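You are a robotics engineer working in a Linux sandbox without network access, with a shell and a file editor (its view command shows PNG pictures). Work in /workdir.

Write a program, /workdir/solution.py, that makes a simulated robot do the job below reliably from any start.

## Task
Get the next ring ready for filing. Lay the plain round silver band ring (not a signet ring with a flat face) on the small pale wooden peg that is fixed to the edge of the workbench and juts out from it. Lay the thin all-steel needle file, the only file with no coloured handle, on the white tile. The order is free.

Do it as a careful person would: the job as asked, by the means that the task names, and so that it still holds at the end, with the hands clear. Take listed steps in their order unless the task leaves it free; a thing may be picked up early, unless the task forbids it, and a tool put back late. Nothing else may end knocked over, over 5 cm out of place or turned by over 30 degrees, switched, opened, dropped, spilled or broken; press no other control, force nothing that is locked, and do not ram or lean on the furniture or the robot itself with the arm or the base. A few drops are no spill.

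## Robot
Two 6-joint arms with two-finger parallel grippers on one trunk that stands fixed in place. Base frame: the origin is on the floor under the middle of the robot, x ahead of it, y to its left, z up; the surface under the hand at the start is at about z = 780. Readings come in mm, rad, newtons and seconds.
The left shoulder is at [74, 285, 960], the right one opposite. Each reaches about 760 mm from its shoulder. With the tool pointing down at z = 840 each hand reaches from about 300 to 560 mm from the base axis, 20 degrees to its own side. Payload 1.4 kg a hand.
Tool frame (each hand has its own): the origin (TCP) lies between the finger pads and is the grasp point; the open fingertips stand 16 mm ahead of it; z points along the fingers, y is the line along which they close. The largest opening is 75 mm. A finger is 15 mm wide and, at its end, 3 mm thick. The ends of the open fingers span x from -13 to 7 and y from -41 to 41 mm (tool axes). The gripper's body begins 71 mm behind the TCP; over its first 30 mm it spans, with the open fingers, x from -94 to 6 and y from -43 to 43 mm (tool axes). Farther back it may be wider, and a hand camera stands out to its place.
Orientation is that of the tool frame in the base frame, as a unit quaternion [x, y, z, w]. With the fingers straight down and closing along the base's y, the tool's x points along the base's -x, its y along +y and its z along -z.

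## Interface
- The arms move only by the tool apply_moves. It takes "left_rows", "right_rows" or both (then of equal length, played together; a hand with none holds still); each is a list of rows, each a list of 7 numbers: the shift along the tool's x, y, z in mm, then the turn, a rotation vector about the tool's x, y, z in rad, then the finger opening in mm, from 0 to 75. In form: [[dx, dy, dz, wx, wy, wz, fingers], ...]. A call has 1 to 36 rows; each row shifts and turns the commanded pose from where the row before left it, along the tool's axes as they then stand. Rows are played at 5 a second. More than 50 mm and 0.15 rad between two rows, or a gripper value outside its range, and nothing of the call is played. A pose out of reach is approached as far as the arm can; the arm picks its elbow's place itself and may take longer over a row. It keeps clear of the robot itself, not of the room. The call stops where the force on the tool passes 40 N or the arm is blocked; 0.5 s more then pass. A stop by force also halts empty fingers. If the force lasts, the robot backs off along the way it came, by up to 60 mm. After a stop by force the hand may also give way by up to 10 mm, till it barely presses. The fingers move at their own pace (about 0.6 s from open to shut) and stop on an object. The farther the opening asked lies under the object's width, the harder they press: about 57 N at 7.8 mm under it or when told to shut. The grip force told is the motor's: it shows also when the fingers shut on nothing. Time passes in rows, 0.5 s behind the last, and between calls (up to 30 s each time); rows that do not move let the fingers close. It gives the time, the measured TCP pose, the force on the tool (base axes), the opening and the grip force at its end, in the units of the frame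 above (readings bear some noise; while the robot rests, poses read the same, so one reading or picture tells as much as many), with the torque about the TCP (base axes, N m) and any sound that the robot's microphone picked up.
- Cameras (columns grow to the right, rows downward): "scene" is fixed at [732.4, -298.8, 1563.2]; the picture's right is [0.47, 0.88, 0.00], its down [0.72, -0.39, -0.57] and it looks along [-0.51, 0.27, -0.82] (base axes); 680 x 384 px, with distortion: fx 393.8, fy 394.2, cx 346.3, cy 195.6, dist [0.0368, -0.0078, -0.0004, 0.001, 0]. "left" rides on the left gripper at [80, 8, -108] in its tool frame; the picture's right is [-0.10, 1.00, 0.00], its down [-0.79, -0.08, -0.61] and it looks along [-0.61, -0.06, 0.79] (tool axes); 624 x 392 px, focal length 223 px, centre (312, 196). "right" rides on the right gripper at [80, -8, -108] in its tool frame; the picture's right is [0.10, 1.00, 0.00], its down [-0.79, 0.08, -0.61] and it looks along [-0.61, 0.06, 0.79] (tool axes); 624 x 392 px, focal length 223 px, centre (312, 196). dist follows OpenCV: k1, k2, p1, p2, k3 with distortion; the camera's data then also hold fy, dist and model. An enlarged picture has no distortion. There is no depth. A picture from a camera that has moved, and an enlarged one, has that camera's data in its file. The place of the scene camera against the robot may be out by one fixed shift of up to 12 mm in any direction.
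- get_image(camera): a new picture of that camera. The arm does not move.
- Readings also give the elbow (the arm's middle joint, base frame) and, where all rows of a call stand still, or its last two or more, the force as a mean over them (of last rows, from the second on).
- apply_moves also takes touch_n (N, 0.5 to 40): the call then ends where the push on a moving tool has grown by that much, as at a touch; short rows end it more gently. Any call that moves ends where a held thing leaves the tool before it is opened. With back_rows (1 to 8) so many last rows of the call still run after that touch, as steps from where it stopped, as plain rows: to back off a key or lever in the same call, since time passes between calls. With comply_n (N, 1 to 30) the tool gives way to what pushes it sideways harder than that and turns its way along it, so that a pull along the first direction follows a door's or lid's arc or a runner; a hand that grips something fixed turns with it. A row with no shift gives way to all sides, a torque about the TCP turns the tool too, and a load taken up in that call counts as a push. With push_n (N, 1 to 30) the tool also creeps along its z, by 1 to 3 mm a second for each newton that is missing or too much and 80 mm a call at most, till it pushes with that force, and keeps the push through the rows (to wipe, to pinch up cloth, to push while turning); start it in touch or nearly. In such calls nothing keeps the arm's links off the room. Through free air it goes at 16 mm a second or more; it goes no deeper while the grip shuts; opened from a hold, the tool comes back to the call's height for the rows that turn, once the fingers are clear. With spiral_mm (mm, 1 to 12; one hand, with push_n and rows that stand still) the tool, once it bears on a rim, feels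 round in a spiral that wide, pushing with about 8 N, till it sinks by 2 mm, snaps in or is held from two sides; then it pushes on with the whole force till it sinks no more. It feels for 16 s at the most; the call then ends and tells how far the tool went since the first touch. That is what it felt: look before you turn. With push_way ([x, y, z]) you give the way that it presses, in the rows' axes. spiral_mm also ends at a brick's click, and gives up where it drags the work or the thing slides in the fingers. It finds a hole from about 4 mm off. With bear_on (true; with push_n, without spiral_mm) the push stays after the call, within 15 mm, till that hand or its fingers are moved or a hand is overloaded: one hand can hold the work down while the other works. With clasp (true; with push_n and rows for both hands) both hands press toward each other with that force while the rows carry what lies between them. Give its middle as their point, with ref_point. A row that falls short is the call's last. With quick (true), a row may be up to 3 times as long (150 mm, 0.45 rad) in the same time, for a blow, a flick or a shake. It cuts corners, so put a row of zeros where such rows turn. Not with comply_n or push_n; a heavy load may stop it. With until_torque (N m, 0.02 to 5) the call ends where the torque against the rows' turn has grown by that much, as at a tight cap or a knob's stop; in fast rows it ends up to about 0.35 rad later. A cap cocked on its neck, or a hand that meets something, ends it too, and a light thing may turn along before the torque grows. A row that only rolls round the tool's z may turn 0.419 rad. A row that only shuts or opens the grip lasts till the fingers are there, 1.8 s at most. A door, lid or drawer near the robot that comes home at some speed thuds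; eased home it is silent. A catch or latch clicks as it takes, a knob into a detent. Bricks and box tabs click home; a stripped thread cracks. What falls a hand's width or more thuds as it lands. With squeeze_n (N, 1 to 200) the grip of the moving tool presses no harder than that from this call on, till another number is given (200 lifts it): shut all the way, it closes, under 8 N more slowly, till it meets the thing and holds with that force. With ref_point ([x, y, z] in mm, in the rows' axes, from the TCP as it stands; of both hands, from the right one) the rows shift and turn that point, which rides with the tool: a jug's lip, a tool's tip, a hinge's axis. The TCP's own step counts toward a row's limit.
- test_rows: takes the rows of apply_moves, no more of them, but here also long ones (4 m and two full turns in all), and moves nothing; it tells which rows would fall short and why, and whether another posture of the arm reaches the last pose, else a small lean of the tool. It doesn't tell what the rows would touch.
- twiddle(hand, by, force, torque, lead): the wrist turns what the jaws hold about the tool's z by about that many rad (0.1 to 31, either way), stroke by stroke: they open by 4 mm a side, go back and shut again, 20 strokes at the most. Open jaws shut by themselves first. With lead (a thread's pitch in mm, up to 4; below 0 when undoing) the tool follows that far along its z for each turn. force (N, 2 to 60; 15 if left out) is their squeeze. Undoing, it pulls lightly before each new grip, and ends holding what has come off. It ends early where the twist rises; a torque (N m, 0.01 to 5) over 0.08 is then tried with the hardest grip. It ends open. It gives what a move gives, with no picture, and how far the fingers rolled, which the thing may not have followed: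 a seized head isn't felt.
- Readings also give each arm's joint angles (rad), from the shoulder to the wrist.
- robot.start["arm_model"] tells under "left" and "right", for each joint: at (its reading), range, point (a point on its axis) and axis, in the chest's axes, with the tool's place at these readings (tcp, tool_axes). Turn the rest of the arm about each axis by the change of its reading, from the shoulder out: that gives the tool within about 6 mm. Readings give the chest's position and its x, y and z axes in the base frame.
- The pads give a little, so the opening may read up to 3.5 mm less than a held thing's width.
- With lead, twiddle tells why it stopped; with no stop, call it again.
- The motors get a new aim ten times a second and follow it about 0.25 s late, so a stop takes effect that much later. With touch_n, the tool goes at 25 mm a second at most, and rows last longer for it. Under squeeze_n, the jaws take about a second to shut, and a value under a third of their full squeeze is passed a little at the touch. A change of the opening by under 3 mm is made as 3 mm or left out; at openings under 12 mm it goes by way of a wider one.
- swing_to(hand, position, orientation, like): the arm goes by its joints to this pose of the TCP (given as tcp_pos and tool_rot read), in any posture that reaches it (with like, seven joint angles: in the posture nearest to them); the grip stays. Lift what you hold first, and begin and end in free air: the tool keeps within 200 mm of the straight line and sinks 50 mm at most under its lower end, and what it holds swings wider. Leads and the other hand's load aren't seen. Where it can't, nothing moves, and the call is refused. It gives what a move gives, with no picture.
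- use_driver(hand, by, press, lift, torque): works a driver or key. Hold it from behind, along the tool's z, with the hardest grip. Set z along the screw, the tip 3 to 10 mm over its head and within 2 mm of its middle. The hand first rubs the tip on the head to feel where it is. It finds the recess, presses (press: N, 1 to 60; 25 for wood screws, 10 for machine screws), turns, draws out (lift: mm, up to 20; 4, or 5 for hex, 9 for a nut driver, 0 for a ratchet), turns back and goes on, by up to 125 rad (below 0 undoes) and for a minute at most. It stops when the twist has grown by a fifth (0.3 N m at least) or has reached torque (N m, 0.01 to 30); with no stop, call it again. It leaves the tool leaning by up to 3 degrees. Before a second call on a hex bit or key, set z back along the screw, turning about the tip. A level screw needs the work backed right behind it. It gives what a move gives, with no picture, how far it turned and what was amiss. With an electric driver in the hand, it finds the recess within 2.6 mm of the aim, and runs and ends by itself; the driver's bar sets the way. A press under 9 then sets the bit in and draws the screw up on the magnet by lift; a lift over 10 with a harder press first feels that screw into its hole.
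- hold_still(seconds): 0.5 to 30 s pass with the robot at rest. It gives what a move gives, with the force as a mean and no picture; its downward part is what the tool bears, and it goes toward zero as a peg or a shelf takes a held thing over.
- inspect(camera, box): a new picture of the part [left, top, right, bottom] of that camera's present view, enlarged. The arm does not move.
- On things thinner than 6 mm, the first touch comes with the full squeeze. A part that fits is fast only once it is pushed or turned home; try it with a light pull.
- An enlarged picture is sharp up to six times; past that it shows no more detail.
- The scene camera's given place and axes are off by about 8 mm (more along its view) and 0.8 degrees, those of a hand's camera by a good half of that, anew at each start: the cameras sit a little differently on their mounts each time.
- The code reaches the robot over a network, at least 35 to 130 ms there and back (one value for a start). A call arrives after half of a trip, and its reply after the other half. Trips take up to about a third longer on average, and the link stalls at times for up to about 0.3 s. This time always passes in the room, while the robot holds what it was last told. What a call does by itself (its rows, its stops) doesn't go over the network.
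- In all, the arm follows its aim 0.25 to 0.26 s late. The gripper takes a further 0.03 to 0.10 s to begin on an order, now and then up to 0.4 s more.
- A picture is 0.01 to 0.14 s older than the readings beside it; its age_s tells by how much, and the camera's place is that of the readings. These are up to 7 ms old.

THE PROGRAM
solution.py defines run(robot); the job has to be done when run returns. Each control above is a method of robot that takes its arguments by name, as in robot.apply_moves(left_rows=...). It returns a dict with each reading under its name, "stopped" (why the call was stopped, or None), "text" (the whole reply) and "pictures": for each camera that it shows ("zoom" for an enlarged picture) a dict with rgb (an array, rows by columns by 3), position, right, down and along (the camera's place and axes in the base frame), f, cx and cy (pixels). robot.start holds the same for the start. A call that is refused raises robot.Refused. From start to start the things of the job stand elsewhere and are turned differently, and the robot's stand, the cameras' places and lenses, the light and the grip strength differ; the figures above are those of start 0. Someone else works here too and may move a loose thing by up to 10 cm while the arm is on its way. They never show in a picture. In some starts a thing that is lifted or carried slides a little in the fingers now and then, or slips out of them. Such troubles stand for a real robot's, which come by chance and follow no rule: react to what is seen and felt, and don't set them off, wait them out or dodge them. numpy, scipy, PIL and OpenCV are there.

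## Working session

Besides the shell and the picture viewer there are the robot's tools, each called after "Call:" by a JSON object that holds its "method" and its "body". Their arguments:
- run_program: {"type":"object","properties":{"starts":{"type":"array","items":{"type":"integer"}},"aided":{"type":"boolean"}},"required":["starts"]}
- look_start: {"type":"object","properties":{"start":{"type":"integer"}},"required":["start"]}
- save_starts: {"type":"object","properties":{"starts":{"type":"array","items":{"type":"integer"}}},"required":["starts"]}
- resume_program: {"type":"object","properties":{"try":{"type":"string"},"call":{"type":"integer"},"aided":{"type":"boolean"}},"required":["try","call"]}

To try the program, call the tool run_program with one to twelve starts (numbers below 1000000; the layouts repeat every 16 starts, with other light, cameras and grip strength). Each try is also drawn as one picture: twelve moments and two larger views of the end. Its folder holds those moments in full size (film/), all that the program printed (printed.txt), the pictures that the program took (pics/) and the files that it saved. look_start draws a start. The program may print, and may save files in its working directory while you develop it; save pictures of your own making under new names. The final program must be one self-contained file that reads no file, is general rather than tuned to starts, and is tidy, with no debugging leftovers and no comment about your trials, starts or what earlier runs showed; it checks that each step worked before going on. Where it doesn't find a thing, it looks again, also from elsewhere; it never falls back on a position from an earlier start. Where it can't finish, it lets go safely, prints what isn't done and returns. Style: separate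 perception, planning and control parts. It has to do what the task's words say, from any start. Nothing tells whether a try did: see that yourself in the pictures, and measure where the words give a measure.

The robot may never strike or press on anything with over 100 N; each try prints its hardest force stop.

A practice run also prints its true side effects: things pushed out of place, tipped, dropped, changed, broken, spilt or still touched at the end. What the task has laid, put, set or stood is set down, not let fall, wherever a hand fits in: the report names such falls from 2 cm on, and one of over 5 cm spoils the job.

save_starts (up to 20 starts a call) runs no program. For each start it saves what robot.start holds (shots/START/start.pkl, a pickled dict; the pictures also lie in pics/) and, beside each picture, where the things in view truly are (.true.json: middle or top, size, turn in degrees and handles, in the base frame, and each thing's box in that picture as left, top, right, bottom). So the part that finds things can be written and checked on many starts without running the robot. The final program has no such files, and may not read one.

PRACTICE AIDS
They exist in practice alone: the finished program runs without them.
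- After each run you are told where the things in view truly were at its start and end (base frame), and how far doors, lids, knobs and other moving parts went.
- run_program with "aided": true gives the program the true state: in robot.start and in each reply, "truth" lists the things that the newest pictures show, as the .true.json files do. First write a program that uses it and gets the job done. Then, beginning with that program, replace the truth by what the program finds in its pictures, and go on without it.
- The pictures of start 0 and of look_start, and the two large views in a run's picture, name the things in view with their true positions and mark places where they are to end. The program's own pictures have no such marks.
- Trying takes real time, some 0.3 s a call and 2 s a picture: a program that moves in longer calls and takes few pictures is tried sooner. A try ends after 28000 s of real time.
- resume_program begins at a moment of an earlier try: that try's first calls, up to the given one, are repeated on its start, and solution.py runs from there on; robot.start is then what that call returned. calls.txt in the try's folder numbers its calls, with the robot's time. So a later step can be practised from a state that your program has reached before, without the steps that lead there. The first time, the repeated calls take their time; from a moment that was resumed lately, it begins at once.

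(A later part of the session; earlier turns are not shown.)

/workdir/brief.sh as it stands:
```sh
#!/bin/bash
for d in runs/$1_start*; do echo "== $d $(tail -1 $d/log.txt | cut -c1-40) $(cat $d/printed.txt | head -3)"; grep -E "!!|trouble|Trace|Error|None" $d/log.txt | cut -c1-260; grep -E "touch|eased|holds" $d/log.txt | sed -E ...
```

Call:
{"method": "run_program", "body": {"starts": [15,19,2,4,9,13]}}

```text
start 15: the program ran to its end; ended at 350 s after 261 calls; force stops 0; side effects: flux cap tipped; flux cap was pushed out of place; picture: runs/012_start15/film.png
truly, at the start (base frame, mm): plain band ring middle [279.0, -125.0, 785.0], turned -88.0 degrees; bench pin middle [198.0, -168.0, 786.0], turned -90.0 degrees; half-round needle file middle [245.0, -115.0, 782.0], turned 107.0 degrees; white tile top [575.0, -97.0, 786.0], turned -94.0 degrees; signet ring middle [283.0, -6.0, 791.0], turned -100.0 degrees; signet ring middle [299.0, -4.0, 790.0], turned 158.0 degrees; signet ring middle [254.0, 29.0, 792.0], turned -96.0 degrees; brass wire brush middle [241.0, -223.0, 798.0], turned -165.0 degrees; signet ring middle [268.0, -46.0, 788.0], turned 78.0 degrees; soldering brick middle [281.0, -364.0, 798.0], turned -90.0 degrees; signet ring middle [281.0, -58.0, 789.0], turned -126.0 degrees; tweezers arm middle [296.0, -251.0, 784.0], turned to 0.0 degrees (shut 0.0, open 4.0); steel tweezers middle [304.0, -247.0, 784.0], turned -1.0 degrees; signet ring middle [267.0, 72.0, 790.0], turned -92.0 degrees; paintbrush middle [357.0, -38.0, 784.0], turned -147.0 degrees; flat-nose pliers middle [350.0, -228.0, 784.0], turned 9.0 degrees
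truly, at the end (base frame, mm): plain band ring middle [198.0, -168.0, 797.0], turned -72.0 degrees; bench pin middle [198.0, -168.0, 786.0], turned -90.0 degrees; half-round needle file middle [576.0, -96.0, 788.0], turned 10.0 degrees; white tile top [575.0, -97.0, 786.0], turned -94.0 degrees; tweezers arm middle [296.0, -251.0, 784.0], turned to 0.0 degrees (shut 0.0, open 4.0); steel tweezers middle [304.0, -247.0, 784.0], turned -1.0 degrees; flat-nose pliers middle [350.0, -228.0, 784.0], turned 9.0 degrees; flat-nose pliers handle middle [350.0, -217.0, 783.0], turned to 0.0 degrees (shut 0.0, open 28.0); brass wire brush middle [241.0, -223.0, 798.0], turned -165.0 degrees; crucible shard middle [302.0, -186.0, 782.0], turned -90.0 degrees; red bottle cap middle [320.0, -145.0, 795.0], turned -83.0 degrees; soldering brick middle [281.0, -364.0, 798.0], turned -90.0 degrees; rouge bar middle [370.0, 370.0, 791.0], turned -75.0 degrees; flat needle file middle [445.0, -238.0, 783.0], turned -86.0 degrees; round needle file middle [467.0, -246.0, 783.0], turned -89.0 degrees; square needle file middle [489.0, -254.0, 783.0], turned -92.0 degrees
truly, parts that move: tweezers arm turns from 0 (shut) to 4 (open) degrees: 0 at the start, 0 to 0 on the way, 0 at the end; flat-nose pliers handle turns from 0 (shut) to 28 (open) degrees: 0 at the start, 0 to 0 on the way, 0 at the end; polisher switch turns from 13 (shut) to -13 (open) degrees: 13 at the start, 13 to 13 on the way, 13 at the end; polishing mop turns from 0 (shut) to 360 (open) degrees: -0 at the start, -0 to -0 on the way, -0 at the end; round-nose pliers handle turns from 0 (shut) to 28 (open) degrees: 0 at the start, 0 to 0 on the way, 0 at the end; catch drawer slides from 0 (shut) to 270 (open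) mm: 0 at the start, 0 to 0 on the way, 0 at the end

start 19: the program ran to its end; ended at 305 s after 244 calls; force stops 0; side effects: ring plain doesn't lie flat; picture: runs/012_start19/film.png
truly, at the start (base frame, mm): plain band ring middle [211.0, -125.0, 785.0], turned 17.0 degrees; bench pin middle [198.0, -168.0, 786.0], turned -90.0 degrees; half-round needle file middle [245.0, -115.0, 782.0], turned 107.0 degrees; white tile top [575.0, -97.0, 786.0], turned -94.0 degrees; signet ring middle [283.0, -6.0, 791.0], turned -100.0 degrees; signet ring middle [254.0, 29.0, 792.0], turned -96.0 degrees; signet ring middle [299.0, -4.0, 790.0], turned 158.0 degrees; signet ring middle [268.0, -46.0, 788.0], turned 78.0 degrees; brass wire brush middle [241.0, -223.0, 798.0], turned -165.0 degrees; signet ring middle [281.0, -58.0, 789.0], turned -126.0 degrees; tweezers arm middle [296.0, -251.0, 784.0], turned to 0.0 degrees (shut 0.0, open 4.0); steel tweezers middle [304.0, -247.0, 784.0], turned -1.0 degrees; signet ring middle [267.0, 72.0, 790.0], turned -92.0 degrees; flat-nose pliers middle [350.0, -228.0, 784.0], turned 9.0 degrees; paintbrush middle [357.0, -38.0, 784.0], turned -147.0 degrees; flat-nose pliers handle middle [350.0, -217.0, 783.0], turned to 0.0 degrees (shut 0.0, open 28.0)
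truly, at the end (base frame, mm): plain band ring middle [199.0, -166.0, 796.0], turned -80.0 degrees; bench pin middle [198.0, -168.0, 786.0], turned -90.0 degrees; half-round needle file middle [577.0, -94.0, 788.0], turned 9.0 degrees; white tile top [575.0, -97.0, 786.0], turned -94.0 degrees; flat-nose pliers middle [350.0, -228.0, 784.0], turned 9.0 degrees; tweezers arm middle [296.0, -251.0, 784.0], turned to 0.0 degrees (shut 0.0, open 4.0); steel tweezers middle [304.0, -247.0, 784.0], turned -1.0 degrees; flat-nose pliers handle middle [350.0, -217.0, 783.0], turned to 0.0 degrees (shut 0.0, open 28.0); brass wire brush middle [241.0, -223.0, 798.0], turned -165.0 degrees; crucible shard middle [302.0, -186.0, 782.0], turned -90.0 degrees; soldering brick middle [281.0, -364.0, 798.0], turned -90.0 degrees; rouge bar middle [370.0, 370.0, 791.0], turned -75.0 degrees; red bottle cap middle [320.0, -145.0, 786.0], turned -90.0 degrees; flat needle file middle [445.0, -238.0, 783.0], turned -86.0 degrees; round needle file middle [467.0, -246.0, 783.0], turned -89.0 degrees; square needle file middle [489.0, -254.0, 783.0], turned -92.0 degrees
truly, parts that move: tweezers arm turns from 0 (shut) to 4 (open) degrees: 0 at the start, 0 to 0 on the way, 0 at the end; flat-nose pliers handle turns from 0 (shut) to 28 (open) degrees: 0 at the start, 0 to 0 on the way, 0 at the end; polishing mop turns from 0 (shut) to 360 (open) degrees: -0 at the start, -0 to -0 on the way, -0 at the end; polisher switch turns from 13 (shut) to -13 (open) degrees: 13 at the start, 13 to 13 on the way, 13 at the end; round-nose pliers handle turns from 0 (shut) to 28 (open) degrees: 0 at the start, 0 to 0 on the way, 0 at the end; catch drawer slides from 0 (shut) to 270 (open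) mm: 0 at the start, 0 to 0 on the way, 0 at the end

start 2: the program ran to its end; ended at 295 s after 226 calls; force stops 0; side effects: none; picture: runs/012_start2/film.png
truly, at the start (base frame, mm): plain band ring middle [236.0, -172.0, 785.0], turned 115.0 degrees; bench pin middle [198.0, -168.0, 786.0], turned -90.0 degrees; half-round needle file middle [245.0, -115.0, 782.0], turned 107.0 degrees; white tile top [575.0, -97.0, 786.0], turned -94.0 degrees; signet ring middle [267.0, 72.0, 790.0], turned -92.0 degrees; signet ring middle [254.0, 29.0, 792.0], turned -96.0 degrees; signet ring middle [283.0, -6.0, 791.0], turned -100.0 degrees; signet ring middle [299.0, -4.0, 790.0], turned 158.0 degrees; signet ring middle [268.0, -46.0, 788.0], turned 78.0 degrees; brass wire brush middle [241.0, -223.0, 798.0], turned -165.0 degrees; signet ring middle [281.0, -58.0, 789.0], turned -126.0 degrees; steel tweezers middle [304.0, -247.0, 784.0], turned -1.0 degrees; tweezers arm middle [296.0, -251.0, 784.0], turned to 0.0 degrees (shut 0.0, open 4.0); flat-nose pliers middle [350.0, -228.0, 784.0], turned 9.0 degrees; flat-nose pliers handle middle [350.0, -217.0, 783.0], turned to 0.0 degrees (shut 0.0, open 28.0); paintbrush middle [357.0, -38.0, 784.0], turned -147.0 degrees
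truly, at the end (base frame, mm): plain band ring middle [199.0, -166.0, 797.0], turned 140.0 degrees; bench pin middle [198.0, -168.0, 786.0], turned -90.0 degrees; half-round needle file middle [580.0, -93.0, 788.0], turned 10.0 degrees; white tile top [575.0, -97.0, 786.0], turned -94.0 degrees; tweezers arm middle [296.0, -251.0, 784.0], turned to 0.0 degrees (shut 0.0, open 4.0); steel tweezers middle [304.0, -247.0, 784.0], turned -1.0 degrees; flat-nose pliers middle [350.0, -228.0, 784.0], turned 9.0 degrees; flat-nose pliers handle middle [350.0, -217.0, 783.0], turned to 0.0 degrees (shut 0.0, open 28.0); brass wire brush middle [241.0, -223.0, 798.0], turned -165.0 degrees; crucible shard middle [302.0, -186.0, 782.0], turned -90.0 degrees; soldering brick middle [281.0, -364.0, 798.0], turned -90.0 degrees; rouge bar middle [370.0, 370.0, 791.0], turned -75.0 degrees; red bottle cap middle [320.0, -145.0, 786.0], turned -90.0 degrees; flat needle file middle [445.0, -238.0, 783.0], turned -86.0 degrees; round needle file middle [467.0, -246.0, 783.0], turned -89.0 degrees; polishing mop middle [520.0, 283.0, 888.0], turned to -0.0 degrees (shut 0.0, open 360.0)
truly, parts that move: tweezers arm turns from 0 (shut) to 4 (open) degrees: 0 at the start, 0 to 0 on the way, 0 at the end; flat-nose pliers handle turns from 0 (shut) to 28 (open) degrees: 0 at the start, 0 to 0 on the way, 0 at the end; polisher switch turns from 13 (shut) to -13 (open) degrees: 13 at the start, 13 to 13 on the way, 13 at the end; polishing mop turns from 0 (shut) to 360 (open) degrees: -0 at the start, -0 to -0 on the way, -0 at the end; round-nose pliers handle turns from 0 (shut) to 28 (open) degrees: 0 at the start, 0 to 0 on the way, 0 at the end; catch drawer slides from 0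 (shut) to 270 (open) mm: 0 at the start, 0 to 0 on the way, 0 at the end

start 4: the program ran to its end; ended at 320 s after 240 calls; force stops 0; side effects: none; picture: runs/012_start4/film.png
truly, at the start (base frame, mm): plain band ring middle [233.0, -159.0, 785.0], turned 113.0 degrees; bench pin middle [198.0, -168.0, 786.0], turned -90.0 degrees; half-round needle file middle [245.0, -115.0, 782.0], turned 107.0 degrees; white tile top [575.0, -97.0, 786.0], turned -94.0 degrees; signet ring middle [254.0, 29.0, 792.0], turned -96.0 degrees; signet ring middle [283.0, -6.0, 791.0], turned -100.0 degrees; signet ring middle [267.0, 72.0, 790.0], turned -92.0 degrees; signet ring middle [299.0, -4.0, 790.0], turned 158.0 degrees; signet ring middle [268.0, -46.0, 788.0], turned 78.0 degrees; signet ring middle [281.0, -58.0, 789.0], turned -126.0 degrees; paintbrush middle [357.0, -38.0, 784.0], turned -147.0 degrees; brass wire brush middle [241.0, -223.0, 798.0], turned -165.0 degrees; soldering brick middle [281.0, -364.0, 798.0], turned -90.0 degrees; tweezers arm middle [296.0, -251.0, 784.0], turned to 0.0 degrees (shut 0.0, open 4.0); steel tweezers middle [304.0, -247.0, 784.0], turned -1.0 degrees; flat-nose pliers middle [350.0, -228.0, 784.0], turned 9.0 degrees
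truly, at the end (base frame, mm): plain band ring middle [195.0, -169.0, 797.0], turned 126.0 degrees; bench pin middle [198.0, -168.0, 786.0], turned -90.0 degrees; half-round needle file middle [581.0, -93.0, 788.0], turned 10.0 degrees; white tile top [575.0, -97.0, 786.0], turned -94.0 degrees; tweezers arm middle [296.0, -251.0, 784.0], turned to 0.0 degrees (shut 0.0, open 4.0); flat-nose pliers middle [350.0, -228.0, 784.0], turned 9.0 degrees; steel tweezers middle [304.0, -247.0, 784.0], turned -1.0 degrees; flat-nose pliers handle middle [350.0, -217.0, 783.0], turned to 0.0 degrees (shut 0.0, open 28.0); brass wire brush middle [241.0, -223.0, 798.0], turned -165.0 degrees; crucible shard middle [302.0, -186.0, 782.0], turned -90.0 degrees; soldering brick middle [281.0, -364.0, 798.0], turned -90.0 degrees; rouge bar middle [370.0, 370.0, 791.0], turned -75.0 degrees; red bottle cap middle [320.0, -144.0, 786.0], turned -90.0 degrees; flat needle file middle [445.0, -238.0, 783.0], turned -86.0 degrees; round needle file middle [467.0, -246.0, 783.0], turned -89.0 degrees; polishing mop middle [520.0, 283.0, 888.0], turned to -0.0 degrees (shut 0.0, open 360.0)
truly, parts that move: tweezers arm turns from 0 (shut) to 4 (open) degrees: 0 at the start, 0 to 0 on the way, 0 at the end; polishing mop turns from 0 (shut) to 360 (open) degrees: -0 at the start, -0 to -0 on the way, -0 at the end; polisher switch turns from 13 (shut) to -13 (open) degrees: 13 at the start, 13 to 13 on the way, 13 at the end; flat-nose pliers handle turns from 0 (shut) to 28 (open) degrees: 0 at the start, 0 to 0 on the way, 0 at the end; round-nose pliers handle turns from 0 (shut) to 28 (open) degrees: 0 at the start, 0 to 0 on the way, 0 at the end; catch drawer slides from 0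 (shut) to 270 (open) mm: 0 at the start, 0 to 0 on the way, 0 at the end

start 9: the program ran to its end; ended at 339 s after 271 calls; force stops 0; side effects: none; picture: runs/012_start9/film.png
truly, at the start (base frame, mm): plain band ring middle [223.0, -149.0, 785.0], turned 35.0 degrees; bench pin middle [198.0, -168.0, 786.0], turned -90.0 degrees; half-round needle file middle [245.0, -115.0, 782.0], turned 107.0 degrees; white tile top [575.0, -97.0, 786.0], turned -94.0 degrees; signet ring middle [254.0, 29.0, 792.0], turned -96.0 degrees; signet ring middle [283.0, -6.0, 791.0], turned -100.0 degrees; signet ring middle [299.0, -4.0, 790.0], turned 158.0 degrees; signet ring middle [267.0, 72.0, 790.0], turned -92.0 degrees; signet ring middle [268.0, -46.0, 788.0], turned 78.0 degrees; signet ring middle [281.0, -58.0, 789.0], turned -126.0 degrees; paintbrush middle [357.0, -38.0, 784.0], turned -147.0 degrees; soldering brick middle [281.0, -364.0, 798.0], turned -90.0 degrees; red bottle cap middle [320.0, -145.0, 786.0], turned -90.0 degrees; tweezers arm middle [296.0, -251.0, 784.0], turned to 0.0 degrees (shut 0.0, open 4.0); steel tweezers middle [304.0, -247.0, 784.0], turned -1.0 degrees; crucible shard middle [302.0, -186.0, 782.0], turned -90.0 degrees
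truly, at the end (base frame, mm): plain band ring middle [199.0, -169.0, 797.0], turned 8.0 degrees; bench pin middle [198.0, -168.0, 786.0], turned -90.0 degrees; half-round needle file middle [578.0, -95.0, 788.0], turned 10.0 degrees; white tile top [575.0, -97.0, 786.0], turned -94.0 degrees; tweezers arm middle [296.0, -251.0, 784.0], turned to 0.0 degrees (shut 0.0, open 4.0); steel tweezers middle [304.0, -247.0, 784.0], turned -1.0 degrees; flat-nose pliers middle [350.0, -228.0, 784.0], turned 9.0 degrees; flat-nose pliers handle middle [350.0, -217.0, 783.0], turned to 0.0 degrees (shut 0.0, open 28.0); brass wire brush middle [241.0, -224.0, 798.0], turned -165.0 degrees; crucible shard middle [302.0, -186.0, 782.0], turned -90.0 degrees; soldering brick middle [281.0, -364.0, 798.0], turned -90.0 degrees; rouge bar middle [370.0, 370.0, 791.0], turned -75.0 degrees; red bottle cap middle [320.0, -145.0, 786.0], turned -90.0 degrees; flat needle file middle [445.0, -238.0, 783.0], turned -86.0 degrees; round needle file middle [467.0, -246.0, 783.0], turned -89.0 degrees; polishing mop middle [520.0, 283.0, 888.0], turned to -0.0 degrees (shut 0.0, open 360.0)
truly, parts that move: tweezers arm turns from 0 (shut) to 4 (open) degrees: 0 at the start, 0 to 0 on the way, 0 at the end; polishing mop turns from 0 (shut) to 360 (open) degrees: -0 at the start, -0 to -0 on the way, -0 at the end; polisher switch turns from 13 (shut) to -13 (open) degrees: 13 at the start, 13 to 13 on the way, 13 at the end; flat-nose pliers handle turns from 0 (shut) to 28 (open) degrees: 0 at the start, 0 to 0 on the way, 0 at the end; round-nose pliers handle turns from 0 (shut) to 28 (open) degrees: 0 at the start, 0 to 0 on the way, 0 at the end; catch drawer slides from 0 (shut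) to 270 (open) mm: 0 at the start, 0 to 0 on the way, 0 at the end

start 13: the program ran to its end; ended at 316 s after 235 calls; force stops 0; side effects: none; picture: runs/012_start13/film.png
truly, at the start (base frame, mm): plain band ring middle [218.0, -101.0, 785.0], turned 129.0 degrees; bench pin middle [198.0, -168.0, 786.0], turned -90.0 degrees; half-round needle file middle [245.0, -115.0, 782.0], turned 107.0 degrees; white tile top [575.0, -97.0, 786.0], turned -94.0 degrees; signet ring middle [283.0, -6.0, 791.0], turned -100.0 degrees; signet ring middle [299.0, -4.0, 790.0], turned 158.0 degrees; signet ring middle [254.0, 29.0, 792.0], turned -96.0 degrees; signet ring middle [268.0, -46.0, 788.0], turned 78.0 degrees; signet ring middle [281.0, -58.0, 789.0], turned -126.0 degrees; signet ring middle [267.0, 72.0, 790.0], turned -92.0 degrees; paintbrush middle [357.0, -38.0, 784.0], turned -147.0 degrees; brass wire brush middle [241.0, -224.0, 798.0], turned -165.0 degrees; red bottle cap middle [320.0, -145.0, 786.0], turned -90.0 degrees; tweezers arm middle [296.0, -251.0, 784.0], turned to 0.0 degrees (shut 0.0, open 4.0); steel tweezers middle [304.0, -247.0, 784.0], turned -1.0 degrees; flat-nose pliers middle [350.0, -228.0, 784.0], turned 9.0 degrees
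truly, at the end (base frame, mm): plain band ring middle [197.0, -167.0, 797.0], turned 129.0 degrees; bench pin middle [198.0, -168.0, 786.0], turned -90.0 degrees; half-round needle file middle [581.0, -93.0, 788.0], turned 10.0 degrees; white tile top [575.0, -97.0, 786.0], turned -94.0 degrees; tweezers arm middle [296.0, -251.0, 784.0], turned to 0.0 degrees (shut 0.0, open 4.0); flat-nose pliers middle [350.0, -228.0, 784.0], turned 9.0 degrees; steel tweezers middle [304.0, -247.0, 784.0], turned -1.0 degrees; flat-nose pliers handle middle [350.0, -217.0, 783.0], turned to 0.0 degrees (shut 0.0, open 28.0); brass wire brush middle [241.0, -224.0, 798.0], turned -165.0 degrees; crucible shard middle [302.0, -186.0, 782.0], turned -90.0 degrees; soldering brick middle [281.0, -364.0, 798.0], turned -90.0 degrees; rouge bar middle [370.0, 370.0, 791.0], turned -75.0 degrees; red bottle cap middle [320.0, -145.0, 786.0], turned -90.0 degrees; flat needle file middle [445.0, -238.0, 783.0], turned -86.0 degrees; round needle file middle [467.0, -246.0, 783.0], turned -89.0 degrees; square needle file middle [489.0, -254.0, 783.0], turned -92.0 degrees
truly, parts that move: tweezers arm turns from 0 (shut) to 4 (open) degrees: 0 at the start, 0 to 0 on the way, 0 at the end; flat-nose pliers handle turns from 0 (shut) to 28 (open) degrees: 0 at the start, 0 to 0 on the way, 0 at the end; polisher switch turns from 13 (shut) to -13 (open) degrees: 13 at the start, 13 to 13 on the way, 13 at the end; polishing mop turns from 0 (shut) to 360 (open) degrees: -0 at the start, -0 to -0 on the way, -0 at the end; round-nose pliers handle turns from 0 (shut) to 28 (open) degrees: 0 at the start, 0 to 0 on the way, 0 at the end; catch drawer slides from 0 (shut) to 270 (open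) mm: 0 at the start, 0 to 0 on the way, 0 at the end
```

```bash
cd /workdir && ./brief.sh 012
```

```text
== runs/012_start13 [316 c235 v84] cpu 68.452 
[100 c72 v27] !! chaos drop ring [ 217.4 -105.1  815. ]
[100 c72 v27] trouble dropped 0.0
[208 c160 v55] !! chaos drop file [ 283.  -122.2  842.6]
[208 c160 v55] trouble dropped 0.0
[222 c172 v61] file None
holds [(20, -25, 33, 0.0), (20, -25, 42, (0.3))] holds [(20, -25, 33, 0.0), (20, -25, 42, (0.3))] T-0.032 holds [((106.0), 22, 20, (0.0)), (10, 22, 18, (3.2))] T0.853 holds [((80.5), 22, 20, (0.0)), (10, 22, 18, (3.2))] T0.910 T1.156 E-1.6 

== runs/012_start15 [350 c261 v94] cpu 71.090 
[96 c69 v27] !! chaos drop ring [ 268.4 -137.8  815.7]
[96 c69 v27] trouble dropped 0.0
[201 c154 v55] !! chaos drop file [ 303.  -122.7  842.1]
[201 c154 v55] trouble dropped 0.0
[215 c166 v61] file None
[256 c192 v71] trouble the fingers didn't close on it 0.0
holds [(0, -25, 33, 0.0), (20, -25, 42, (0.3))] holds [(10, -25, 33, (0.6)), (20, -25, 42, (0.3))] T0.977 holds [((104.0), 22, 20, (0.0)), (10, 22, 18, (3.2))] T-0.017 holds [((66.5), 30, 14, (7.9)), (10, 30, 18, (3.2))] T10.008 holds [((66.5), 30, 14, (42.6)), (10, 30, 18, (3.2))] T0.210 T1.162 E-1.6 

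== runs/012_start19 [305 c244 v90] cpu 72.798 
[94 c72 v27] !! chaos drop ring [ 217.7 -160.1  815.8]
[94 c72 v27] trouble dropped 0.0
[107 c85 v33] ring None
[209 c169 v61] !! chaos drop file [ 405.  -109.7  830.4]
[209 c169 v61] trouble dropped 0.0
[221 c182 v67] file None
holds [(20, -25, 33, 0.0), (20, -25, 42, (0.3))] holds [(20, -25, 33, (0.3)), (20, -25, 42, (0.3))] T-0.102 holds [((107.5), 22, 20, (0.0)), (10, 22, 18, (3.2))] T0.256 holds [((11.0), 22, 20, (0.0)), (10, 22, 18, (3.2))] T0.183 T1.026 E-5.6 

== runs/012_start2 [295 c226 v84] cpu 70.737 
[98 c72 v27] !! chaos drop ring [ 228.1 -167.8  818. ]
[98 c72 v27] trouble dropped 0.0
[199 c154 v55] !! chaos drop file [ 415.  -109.2  842. ]
[199 c154 v55] trouble dropped 0.0
[211 c166 v61] file None
holds [(0, -25, 26, (1.2)), (20, -25, 42, (0.4))] holds [(10, -25, 33, 0.0), (20, -25, 42, (0.4))] T0.433 holds [((106.0), 22, 20, (0.0)), (10, 22, 18, (3.2))] T-0.226 holds [((11.0), 22, 20, (0.0)), (10, 22, 18, (3.2))] T-0.397 T-0.302 E-1.9 

== runs/012_start4 [320 c240 v96] cpu 77.417 
[92 c66 v27] !! chaos drop ring [ 223.5 -162.5  815.6]
[92 c66 v27] trouble dropped 0.0
[195 c146 v55] !! chaos drop file [ 366.5 -111.8  842.3]
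[195 c146 v55] trouble dropped 0.0
[208 c158 v61] file None
[225 c168 v67] file None
[236 c178 v73] file None
holds [(20, -25, 33, 0.0), (20, -25, 42, (0.5))] holds [(20, -25, 33, 0.0), (20, -25, 42, (0.5))] T-0.077 holds [((106.5), 22, 20, (0.0)), (10, 22, 18, (3.2))] T-1.626 holds [((32.5), 22, 20, (0.5)), (10, 22, 18, (3.2))] T-1.507 T-0.704 E0.4 

== runs/012_start9 [339 c271 v102] cpu 90.403 
[85 c65 v27] !! chaos drop ring [ 222.  -156.9  815.9]
[85 c65 v27] trouble dropped 0.0
[194 c166 v63] file None
[243 c197 v73] !! chaos drop file [347.6 -97.9 841.4]
[243 c197 v73] trouble dropped 0.0
[255 c209 v79] file None
holds [(20, -25, 33, (6.6)), (20, -25, 42, (0.1))] holds [(40, -25, 33, 0.0), (20, -25, 42, (0.1))] T0.294 holds [(20, -25, 33, (0.7)), (20, -25, 42, (0.1))] T-0.153 holds [((107.0), 22, 20, (0.0)), (10, 22, 18, (3.2))] T-1.499 holds [((40.5), 22, 20, (0.9)), (10, 22, 18, (3.2))] T-1.268 T-0.417 E-0.3 
```

```bash
cd /workdir; ls; ls runs | tail -30; wc -l parts/*.py; cat mk.sh; cat exp/chaos.py
```

```text
beam.py
brief.sh
cams.py
cases.py
conv.py
dev.py
exp
geo.py
gt.py
gt2.py
gt3.py
gt4.py
gt_true.pkl
he.pkl
he.py
he2.py
kin.py
kin2.py
lay.py
mk.sh
mont.py
parts
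pics
runs
shots
solution.py
start0
t1.py
t10.py
t11.py
t12.py
t13.py
t14.py
t2.py
t20.py
t21.py
t22.py
t23.py
t24.py
t25.py
t26.py
t27.py
t28.py
t29.py
t3.py
t30.py
t31.py
t32.py
t33.py
t4.py
t5.py
t6.py
t7.py
t8.py
t9.py
tri.py
v
006_start5
007_start0
007_start5
008_start0
009_start1
009_start2
009_start3
009_start4
009_start5
009_start6
010_start10
010_start11
010_start12
010_start13
010_start8
010_start9
011_start14
011_start15
011_start16
011_start17
011_start18
011_start19
011_start20
011_start21
012_start13
012_start15
012_start19
012_start2
012_start4
012_start9
  243 parts/10_geometry.py
  316 parts/20_views.py
  373 parts/30_things.py
  151 parts/40_planning.py
  205 parts/50_control.py
  441 parts/60_job.py
 1729 total
#!/bin/bash
# ./mk.sh [devfile]: parts (+ dev hook) -> solution.py
cd /workdir; cat parts/*.py $1 > solution.py; python3 -c "import ast;ast.parse(open('solution.py').read())"

# practice only: let go mid-carry once per errand, to exercise the recovery
_carry=Errand.carry
def _ccarry(s,paths):
    if s.name in CHAOS and not getattr(s,'_dropped',0):
        s._dropped=1
        path=next(p for p in paths if s.arm.reaches(p,0))
        rng=np.random.default_rng(int(s.arm.robot.start['pictures']['right']['rgb'].sum())+len(s.name))
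        poses=between(path[:4] if s.name=='ring' else path,3.0,0.03)
        k=int(len(poses)*rng.uniform(*CHAOS[s.name]));s.way_back+=path
        s.arm.go(path[:1],stride=8.,pause=0)
        s.arm.go(poses[4:k:5]+[poses[k]],stride=16.,pause=0)
        s.arm.drive([],grip=s.arm.hand.opening+14,pause=2);s.arm.set_grip(0)
        LOG('!! chaos drop',s.name,s.arm.tool.origin)
        raise Trouble('dropped')
    _carry(s,paths)
Errand.carry=_ccarry
CHAOS={'ring':(0.1,0.95),'file':(0.1,0.6)}
```

```bash
cd /workdir; cat parts/60_job.py
```

```text
# ======================================================================================
# The job
# ======================================================================================

def poses_of(table):
    return [Pose(attitude(yaw, pitch), place) for place, yaw, pitch in table]


PARKED = {SIDE: Pose(attitude(0), (330, -260, 950)), OTHER_SIDE: Pose(attitude(0), (300, 300, 960))}
NEAR_SWEEP = poses_of([((300, -220, 900), 0, -25), ((300, -150, 900), 0, -25),
                       ((300, -80, 900), 0, -25), ((260, -120, 870), 30, -25),
                       ((260, -180, 870), 0, -25)])
FAR_SWEEP = poses_of([((370, -220, 880), 0, -10), ((370, -90, 880), 15, -10),
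                      ((450, -90, 890), 20, 5), ((450, -220, 890), 0, 5),
                      ((520, -180, 880), 0, 18), ((520, -100, 880), 20, 20)])
WIDE_SWEEP = poses_of([((480, 0, 900), 30, 20), ((370, 30, 900), 40, 0), ((270, 10, 900), 45, -15),
                       ((280, -330, 900), 0, -25), ((280, -430, 900), -20, -20),
                       ((400, -430, 900), -20, 0), ((490, -350, 900), -10, 15)])
BENCH = Grid.around((430, -180), (270, 330), 1.0)


class Scout:
    """Looks round the bench with the hand camera, and keeps what is known of it."""

    def __init__(self, arm):
        self.arm = arm
        self.near_views = []
        self.edge = self.relief = self.pin = self.tile = self.ring = self.file = None

    def sweep(self, poses):
        views = []
        for pose in poses:
            if self.arm.reaches(route(self.arm.tool, pose)):
                self.arm.travel_to(pose)
                views.append(self.arm.look())
        return views

    def look_round(self, place, radius, height):
        """Whole and enlarged views of a place from several sides; none if it is out of reach."""
        wide, close = [], []
        for poses in viewpoints(place):
            poses.sort(key=lambda pose: pose.origin[1], reverse=self.arm.tool.origin[1] > place[1])
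            if self.arm.reaches(route(self.arm.tool, poses[0]) + poses[1:]):
                for pose in poses:
                    self.arm.travel_to(pose)
                    wide.append(self.arm.look())
                    close.append(self.arm.close_up(wide[-1], place, radius, height))
                break
        return wide, close

    def ever_wider(self, views):
        """The views at hand, then new ones of the bench's middle, then of all within reach."""
        if views:
            yield views
        views = self.sweep(NEAR_SWEEP + FAR_SWEEP)
        yield views
        yield views + self.sweep(WIDE_SWEEP)

    def survey(self):
        for shift in ((0, 0, 0), (-10, 35, 0), (0, -35, -10)):
            near = self.arm.calibrate([pose.plus(np.r_[shift, 0, 0, 0]) for pose in NEAR_SWEEP])
            LOG("calibrated", bool(near), self.arm.eye.mount.minus(self.arm.eye.told)[:3], [len(t.weights) for t in self.arm.tracker.ties])
            if near:
                break
        else:
            raise Trouble("the hand camera couldn't be calibrated")
        views = near + self.sweep(FAR_SWEEP)
        self.edge = find_edge(near, Grid.around((240, -150), (75, 180), 1.0))
        self.relief = find_relief(views, BENCH)
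        self.tile = find_tile(views, BENCH)
        self.ring = next(iter(self.ring_guesses(views)), None)
        self.file = next(iter(self.file_guesses(views)), None)
        for cells, _ in self.shapes(self.ring, self.file, self.tile):
            self.relief[cv2.dilate(cells, BENCH.disc(7)) > 0] = 0
        self.near_views = near

    def search_pin(self):
        strip = Grid.around((self.edge.offset - 150 * self.edge.slope, -150), (50, 260), 1.0)
        for views in self.ever_wider(self.near_views):
            for place, height, score in pin_candidates(views, strip, self.edge):
                close = self.look_round(place, 45, height)[1] if score > PIN_SEEN else []
                pin = measure_pin(close, place, height) if close else None
                LOG("pin", place, height, score, pin and (pin.place, pin.height, pin.area))
                if pin and 350 < pin.area < 1800 and pin.margin(pin.place) > 7:
                    return pin
        raise Trouble("the bench pin wasn't found")

    def search_tile(self):
        for views in self.ever_wider([]):
            tile = find_tile(views, BENCH)
            if tile:
                return tile
        raise Trouble("the white tile wasn't found")

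    def base_at(self, place):
        """How high over the bench a thing lies at this place."""
        return max([top.height for top in (self.pin, self.tile) if top and top.margin(place) > 0],
                   default=0.0)

    def ring_guesses(self, views):
        rings = ring_candidates(views, Grid(BENCH.corner, tuple(2 * n for n in BENCH.shape), 0.5), 0)
        for top in filter(None, (self.pin, self.tile)):
            rings += ring_candidates(views, Grid.around(top.place, 60, 0.5), top.height, 1)
        rings.sort(key=lambda ring: -ring.score)
        LOG("ring guesses", [(r.place, r.base, round(r.score, 2)) for r in rings[:3]])
        return [ring for ring in rings[:3] if ring.score > 0.7 * RING_SEEN]

    def file_guesses(self, views):
        files = find_files(views, (400, -170), 330)
        if self.tile:
            files += find_files(views, self.tile.place, 60, self.tile.height, 1)
        files.sort(key=lambda file: -file.score)
        LOG("file guesses", [(f.place, f.yaw, round(f.score, 2)) for f in files])
        return [file for file in files
                if file.score > 0.7 * FILE_SEEN and self.edge.inside(*file.place) > -10]

    @staticmethod
    def shapes(*things):
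        """The cells that each of the things covers, and its height."""
        for thing in filter(None, things):
            yield thing.cells(BENCH), thing.height

    def clutter(self, moved, close):
        """What is in the way of moving a thing; around it, the close views tell that best."""
        patch = Grid.around(np.round(moved.place), 40, 1.0)
        corner = np.round(BENCH.cell(patch.corner)).astype(int)
        spans = (np.clip(start + np.arange(count), 0, size - 1)
                 for start, count, size in zip(corner, patch.shape, BENCH.shape))
        heights = self.relief.copy()
        heights[np.ix_(*spans)] = find_relief(close, patch)
        heights *= self.edge.inside(*BENCH.coordinates()) > 3
        known = (self.pin, self.tile, self.ring, self.file)
        for cells, _ in self.shapes(*known):
            heights[cv2.dilate(cells, BENCH.disc(7)) > 0] = 0
        for cells, height in self.shapes(*(thing for thing in known if thing is not moved)):
            heights = np.maximum(heights, cells * np.float32(height))
        return Clutter(BENCH, heights)


class Errand:
    """Bringing one thing to its place: find it, move it, look again, until it lies there."""

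    ATTEMPTS = 8
    name = words = widths = None

    def __init__(self, scout):
        self.scout, self.arm = scout, scout.arm
        self.way_back = []
        self.failed_holds = []

    @property
    def thing(self):
        return getattr(self.scout, self.name)

    @thing.setter
    def thing(self, thing):
        setattr(self.scout, self.name, thing)

    def locate(self):
        """Measure the thing where it should be, or else search for it. The close views of it."""
        def confirm(guess):
            found, wide, close = self.measure(guess)
            LOG(self.name, found)
            self.thing = found
            return wide, close

        wide, close = confirm(self.thing) if self.thing else ([], [])
        if self.thing:
            return close
        for views in self.scout.ever_wider(wide):
            for guess in self.guesses(views):
                close = confirm(guess)[1]
                if self.thing:
                    return close
        raise Trouble("it wasn't found")

    def holding(self):
        return self.arm.hand.grip == 0 and self.widths[0] < self.arm.hand.opening < self.widths[1]

    def untried_first(self, holds):
        def failures(hold):
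            return sum(abs(hold.yaw - other.yaw) < 15 and np.linalg.norm(hold.place - other.place) < 4
                       for other in self.failed_holds)

        return sorted(holds, key=failures)

    def grip(self, hold, squeeze):
        self.arm.set_grip(0, squeeze_n=squeeze)
        LOG("grip", self.arm.hand.opening, hold.pose.minus(self.arm.tool)[:3])
        if not self.holding():
            self.failed_holds.append(hold)
            raise Trouble("the fingers didn't close on it")
        self.way_back = [self.arm.tool]

    def check_held(self):
        if not self.holding():
            raise Trouble("it isn't in the fingers")

    def carry(self, paths):
        path = next((path for path in paths if self.arm.reaches(path, 0)), None)
        if path is None:
            raise Trouble("no way to carry it was found")
        LOG("carry", [p.origin for p in path])
        self.way_back += path
        self.arm.go(path[:1], stride=8.0, pause=0)
        self.check_held()
        self.arm.go(path[1:], stride=15.0)
        self.check_held()

    def release(self, opening):
        self.way_back = []
        self.arm.set_grip(opening)
        self.arm.nudge(np.r_[0, 0, 25, 0, 0, 0])

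    def put_back(self):
        """Set down what is still held where it came from, or note where it was lost."""
        arm, way = self.arm, self.way_back
        if self.holding():
            arm.set_grip(0)
        if not self.holding():
            self.thing.place = arm.tool.apply(TIP_CORNERS.mean(0))[:2]
            return
        here = arm.tool
        gone = [np.linalg.norm((pose.origin - way[0].origin)[:2]) for pose in way + [here]]
        behind = [pose for pose, far in zip(way[1:], gone[1:]) if far <= gone[-1]]
        if behind:
            arm.go([here.raised(behind[-1].origin[2] - here.origin[2])] + behind[::-1])
        arm.touch_down(way[0])

    def recover(self):
        """After trouble, get the hand empty and clear."""
        if self.way_back:
            with contextlib.suppress(Trouble):
                self.put_back()
        self.release(min(max(self.arm.hand.grip, self.arm.hand.opening + 8, 20), WIDE_OPEN))

    def do(self):
        """Returns once the thing has been seen in its place."""
        for attempt in range(self.ATTEMPTS + 1):
            close = self.locate()
            if self.is_done():
                return
            try:
                if attempt < self.ATTEMPTS:
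                    self.move(self.scout.clutter(self.thing, close))
            except Trouble as trouble:
                LOG("trouble", trouble, self.arm.hand.opening)
                self.recover()
        raise Trouble("every attempt failed")


class RingErrand(Errand):
    name, words, widths = "ring", "laying the ring on the bench pin", (RING_HEIGHT - 3, RING_WIDTH + 2)

    def locate(self):
        self.scout.pin = self.scout.pin or self.scout.search_pin()
        return super().locate()

    def guesses(self, views):
        return self.scout.ring_guesses(views)

    def measure(self, guess):
        wide, close = self.scout.look_round(guess.place, 50, guess.base)
        ring = measure_ring(close, guess.place, np.arange(-2, 17, 1.5))
        LOG("measured", ring)
        return ring if ring.score > RING_SEEN else None, wide, close

    def is_done(self):
        pin = self.scout.pin
        return np.linalg.norm(self.thing.place - pin.place) < 4 and self.thing.base > pin.height - 4

    def plan(self, clutter):
        """The fingers lean back, which keeps the camera off the chest at the pin."""
        ring, pin = self.thing, self.scout.pin
        for pitch in (-25, -15, -5):
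            take = self.arm.first_reachable(self.untried_first(
                ring_holds(clutter, ring.place, ring.base, pitch, (33, 29, 26))))
            leave = take and self.arm.first_reachable(
                ring_holds(clutter, pin.place, pin.height, pitch, (42, 34)))
            if leave:
                return take, leave
        raise Trouble("it can't be reached")

    def sight(self, place, base):
        """The ring as seen from where the hand is."""
        view = self.arm.close_up(self.arm.look(), place, RING_WIDTH + 3, base + RIM_HEIGHT)
        ring = measure_ring([view], place, [base])
        LOG("sight ring", ring, ring.place - place)
        return ring

    def take(self, hold):
        arm = self.arm
        arm.travel_to(hold.pose.raised(35), hold.opening)
        for height in (13, 0):
            ring = self.sight(hold.place, self.thing.base)
            if ring.score < RING_SEEN / 2 or np.linalg.norm(ring.place - hold.place) > 4:
                raise Trouble("it has been moved")
            hold.place = self.thing.place = ring.place
            miss = arm.settle(hold.pose.raised(height))
            LOG("settled", height, hold.pose.raised(height).minus(arm.tool)[:3])
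        if miss > 3.5:
            self.failed_holds.append(hold)
            raise Trouble("the fingers didn't get round it")
        self.grip(hold, squeeze=25)

    def move(self, clutter):
        arm, pin, ring = self.arm, self.scout.pin, self.thing
        if abs(ring.base - self.scout.base_at(ring.place)) < 4:
            ring.base = self.scout.base_at(ring.place)
        take, leave = self.plan(clutter)
        LOG("holds", [(h.yaw, h.pitch, h.opening, round(clutter.conflict([h.pose], hand_points(h.opening)), 1)) for h in (take, leave)])
        self.take(take)
        foot = arm.tool.inverse().apply(above_bench(ring.place, ring.base)) * [1, 0, 1]
        band = foot + [RING_WIDTH / 2 * heading(a) @ arm.tool.axes for a in range(0, 360, 20)]
        goal = above_bench(pin.place, pin.height)
        pose = pose_with(leave.pose.axes, foot, goal)
        over_bench = (0 if pin.margin(ring.place) > 0 else RING_WIDTH, 0, 0)
        self.carry(carries(clutter, arm.tool, pose, band, pose.origin[2] + np.arange(9, 35, 6),
                           over_bench))
        seen = arm.tool.apply(foot)
        held = self.sight(seen[:2], seen[2] - BENCH_Z)
        held_foot = arm.tool.inverse().apply(above_bench(held.place, held.base))
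        if held.score > RING_SEEN / 2 and abs(held_foot[1]) < 2.5:
            pose = pose_with(leave.pose.axes, held_foot * [1, 0, 1], goal)
        arm.settle(pose.raised(4), tolerance=0.6)
        self.check_held()
        LOG("touch", arm.touch_down(pose), pose.minus(arm.tool)[:3], arm.hand.opening)
        self.thing = Ring(pin.place, pin.height)
        self.release(leave.opening)


class FileErrand(Errand):
    name, words, widths = "file", "laying the all-steel file on the white tile", (0.7, 5.5)

    def locate(self):
        self.scout.tile = self.scout.tile or self.scout.search_tile()
        return super().locate()

    def guesses(self, views):
        return self.scout.file_guesses(views)

    def measure(self, guess):
        scout = self.scout
        wide, close = scout.look_round(guess.place, 85, guess.base)
        if scout.tile.margin(guess.place) > -30:
            around = Grid.around(scout.tile.place, 160, 1.0)
            scout.tile = find_tile(wide, around) or scout.search_tile()
            LOG("tile", scout.tile.place, scout.tile.area)
        for bases in ((0,), (4, 8, 12)):
            guesses = (File(guess.place, guess.yaw, scout.base_at(guess.place) + b) for b in bases)
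            files = filter(None, (measure_file(close, g, reach=15, swing=10) for g in guesses))
            file = max(files, key=lambda file: file.score, default=None)
            LOG("measured", file)
            if file and file.score > FILE_SEEN:
                return file, wide, close
        return None, wide, close

    def is_done(self):
        tile = self.scout.tile
        inside = tile.margin(self.thing.place) > 0.5 * tile.margin(tile.place)
        return inside and self.thing.base == tile.height

    def leave_hold(self, clutter, take):
        ahead = (self.thing.place - take.place) @ heading(take.yaw)[:2]
        return self.arm.first_reachable(tile_holds(clutter, self.scout.tile, ahead, take.pitch))

    def plan(self, clutter):
        floor = self.scout.base_at(self.thing.place)
        for take in self.untried_first(file_holds(clutter, self.thing, floor)):
            leave = self.arm.first_reachable([take]) and self.leave_hold(clutter, take)
            if leave:
                return take, leave
        raise Trouble("it can't be reached")

    def take(self, hold):
        arm, known = self.arm, self.thing
        across = heading(known.yaw + 90)[:2]
        arm.travel_to(hold.pose.raised(50), hold.opening)
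        for height in (14, 5):
            file = measure_file([arm.close_up(arm.look(), known.place, 80, known.base)], known)
            LOG("sight file", file, file and file.place - known.place)
            if file is None or file.score < FILE_SEEN / 3:
                raise Trouble("it has been moved")
            hold.place = hold.place + across * ((file.along(-12) - hold.place) @ across)
            arm.settle(hold.pose.raised(height), tolerance=1.5)
        miss = arm.touch_down(hold.pose)
        LOG("touch", miss, hold.pose.minus(arm.tool)[:3])
        self.grip(hold, squeeze=30)

    def moved_tile(self):
        """The tile, if it shows elsewhere than it was; the fingers may hide its far part."""
        known = self.scout.tile
        tile = find_tile([self.arm.look()], Grid.around(known.place, 170, 1.0))
        LOG("tile seen", tile and (tile.place, tile.area), self.arm.hand.opening)
        return tile if tile and min(map(known.margin, tile.outline)) < -12 else None

    def move(self, clutter):
        arm, file = self.arm, self.thing
        take, leave = self.plan(clutter)
        LOG("holds", [(h.yaw, h.pitch, h.opening, round(clutter.conflict([h.pose], hand_points(h.opening)), 1)) for h in (take, leave)])
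        self.take(take)
        rod = arm.tool.inverse().apply([above_bench(place, file.base) for place in
                                        file.along(np.linspace(-0.5, 0.5, 50) * FILE_LENGTH)])
        levels = arm.tool.origin[2] - take.height + np.array([32, 39, 46])
        self.carry(carries(clutter, arm.tool, leave.pose, rod, levels))
        if tile := self.moved_tile():
            self.scout.tile = tile
            leave = self.leave_hold(clutter, take)
            if leave is None:
                raise Trouble("the tile has been moved out of reach")
            self.carry(carries(clutter, arm.tool, leave.pose, rod, levels))
        arm.settle(leave.pose.raised(10), tolerance=2)
        self.check_held()
        LOG("touch", arm.touch_down(leave.pose), leave.pose.minus(arm.tool)[:3], arm.hand.opening)
        arm.ease_off()
        LOG("eased", leave.pose.minus(arm.tool)[:3])
        self.thing = File(self.scout.tile.place, file.yaw + leave.yaw - take.yaw, leave.height)
        self.release(leave.opening)


def run(robot):
    arm = Arm(robot)
    scout = Scout(arm)
    ring, file = RingErrand(scout), FileErrand(scout)
    undone = {}
    try:
        Hand(robot, OTHER_SIDE).move([PARKED[OTHER_SIDE]])
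        scout.survey()
    except Trouble as trouble:
        undone = {ring: trouble, file: trouble}
    # The hand passes close by the pin for the file, so the ring is looked at once more.
    for errand in () if undone else (ring, file, ring):
        try:
            errand.do()
            undone.pop(errand, None)
        except Trouble as trouble:
            undone[errand] = trouble
    with contextlib.suppress(Trouble):
        arm.travel_to(PARKED[SIDE])
    for errand, trouble in undone.items():
        print(f"Not done: {errand.words}; {trouble}.")
```

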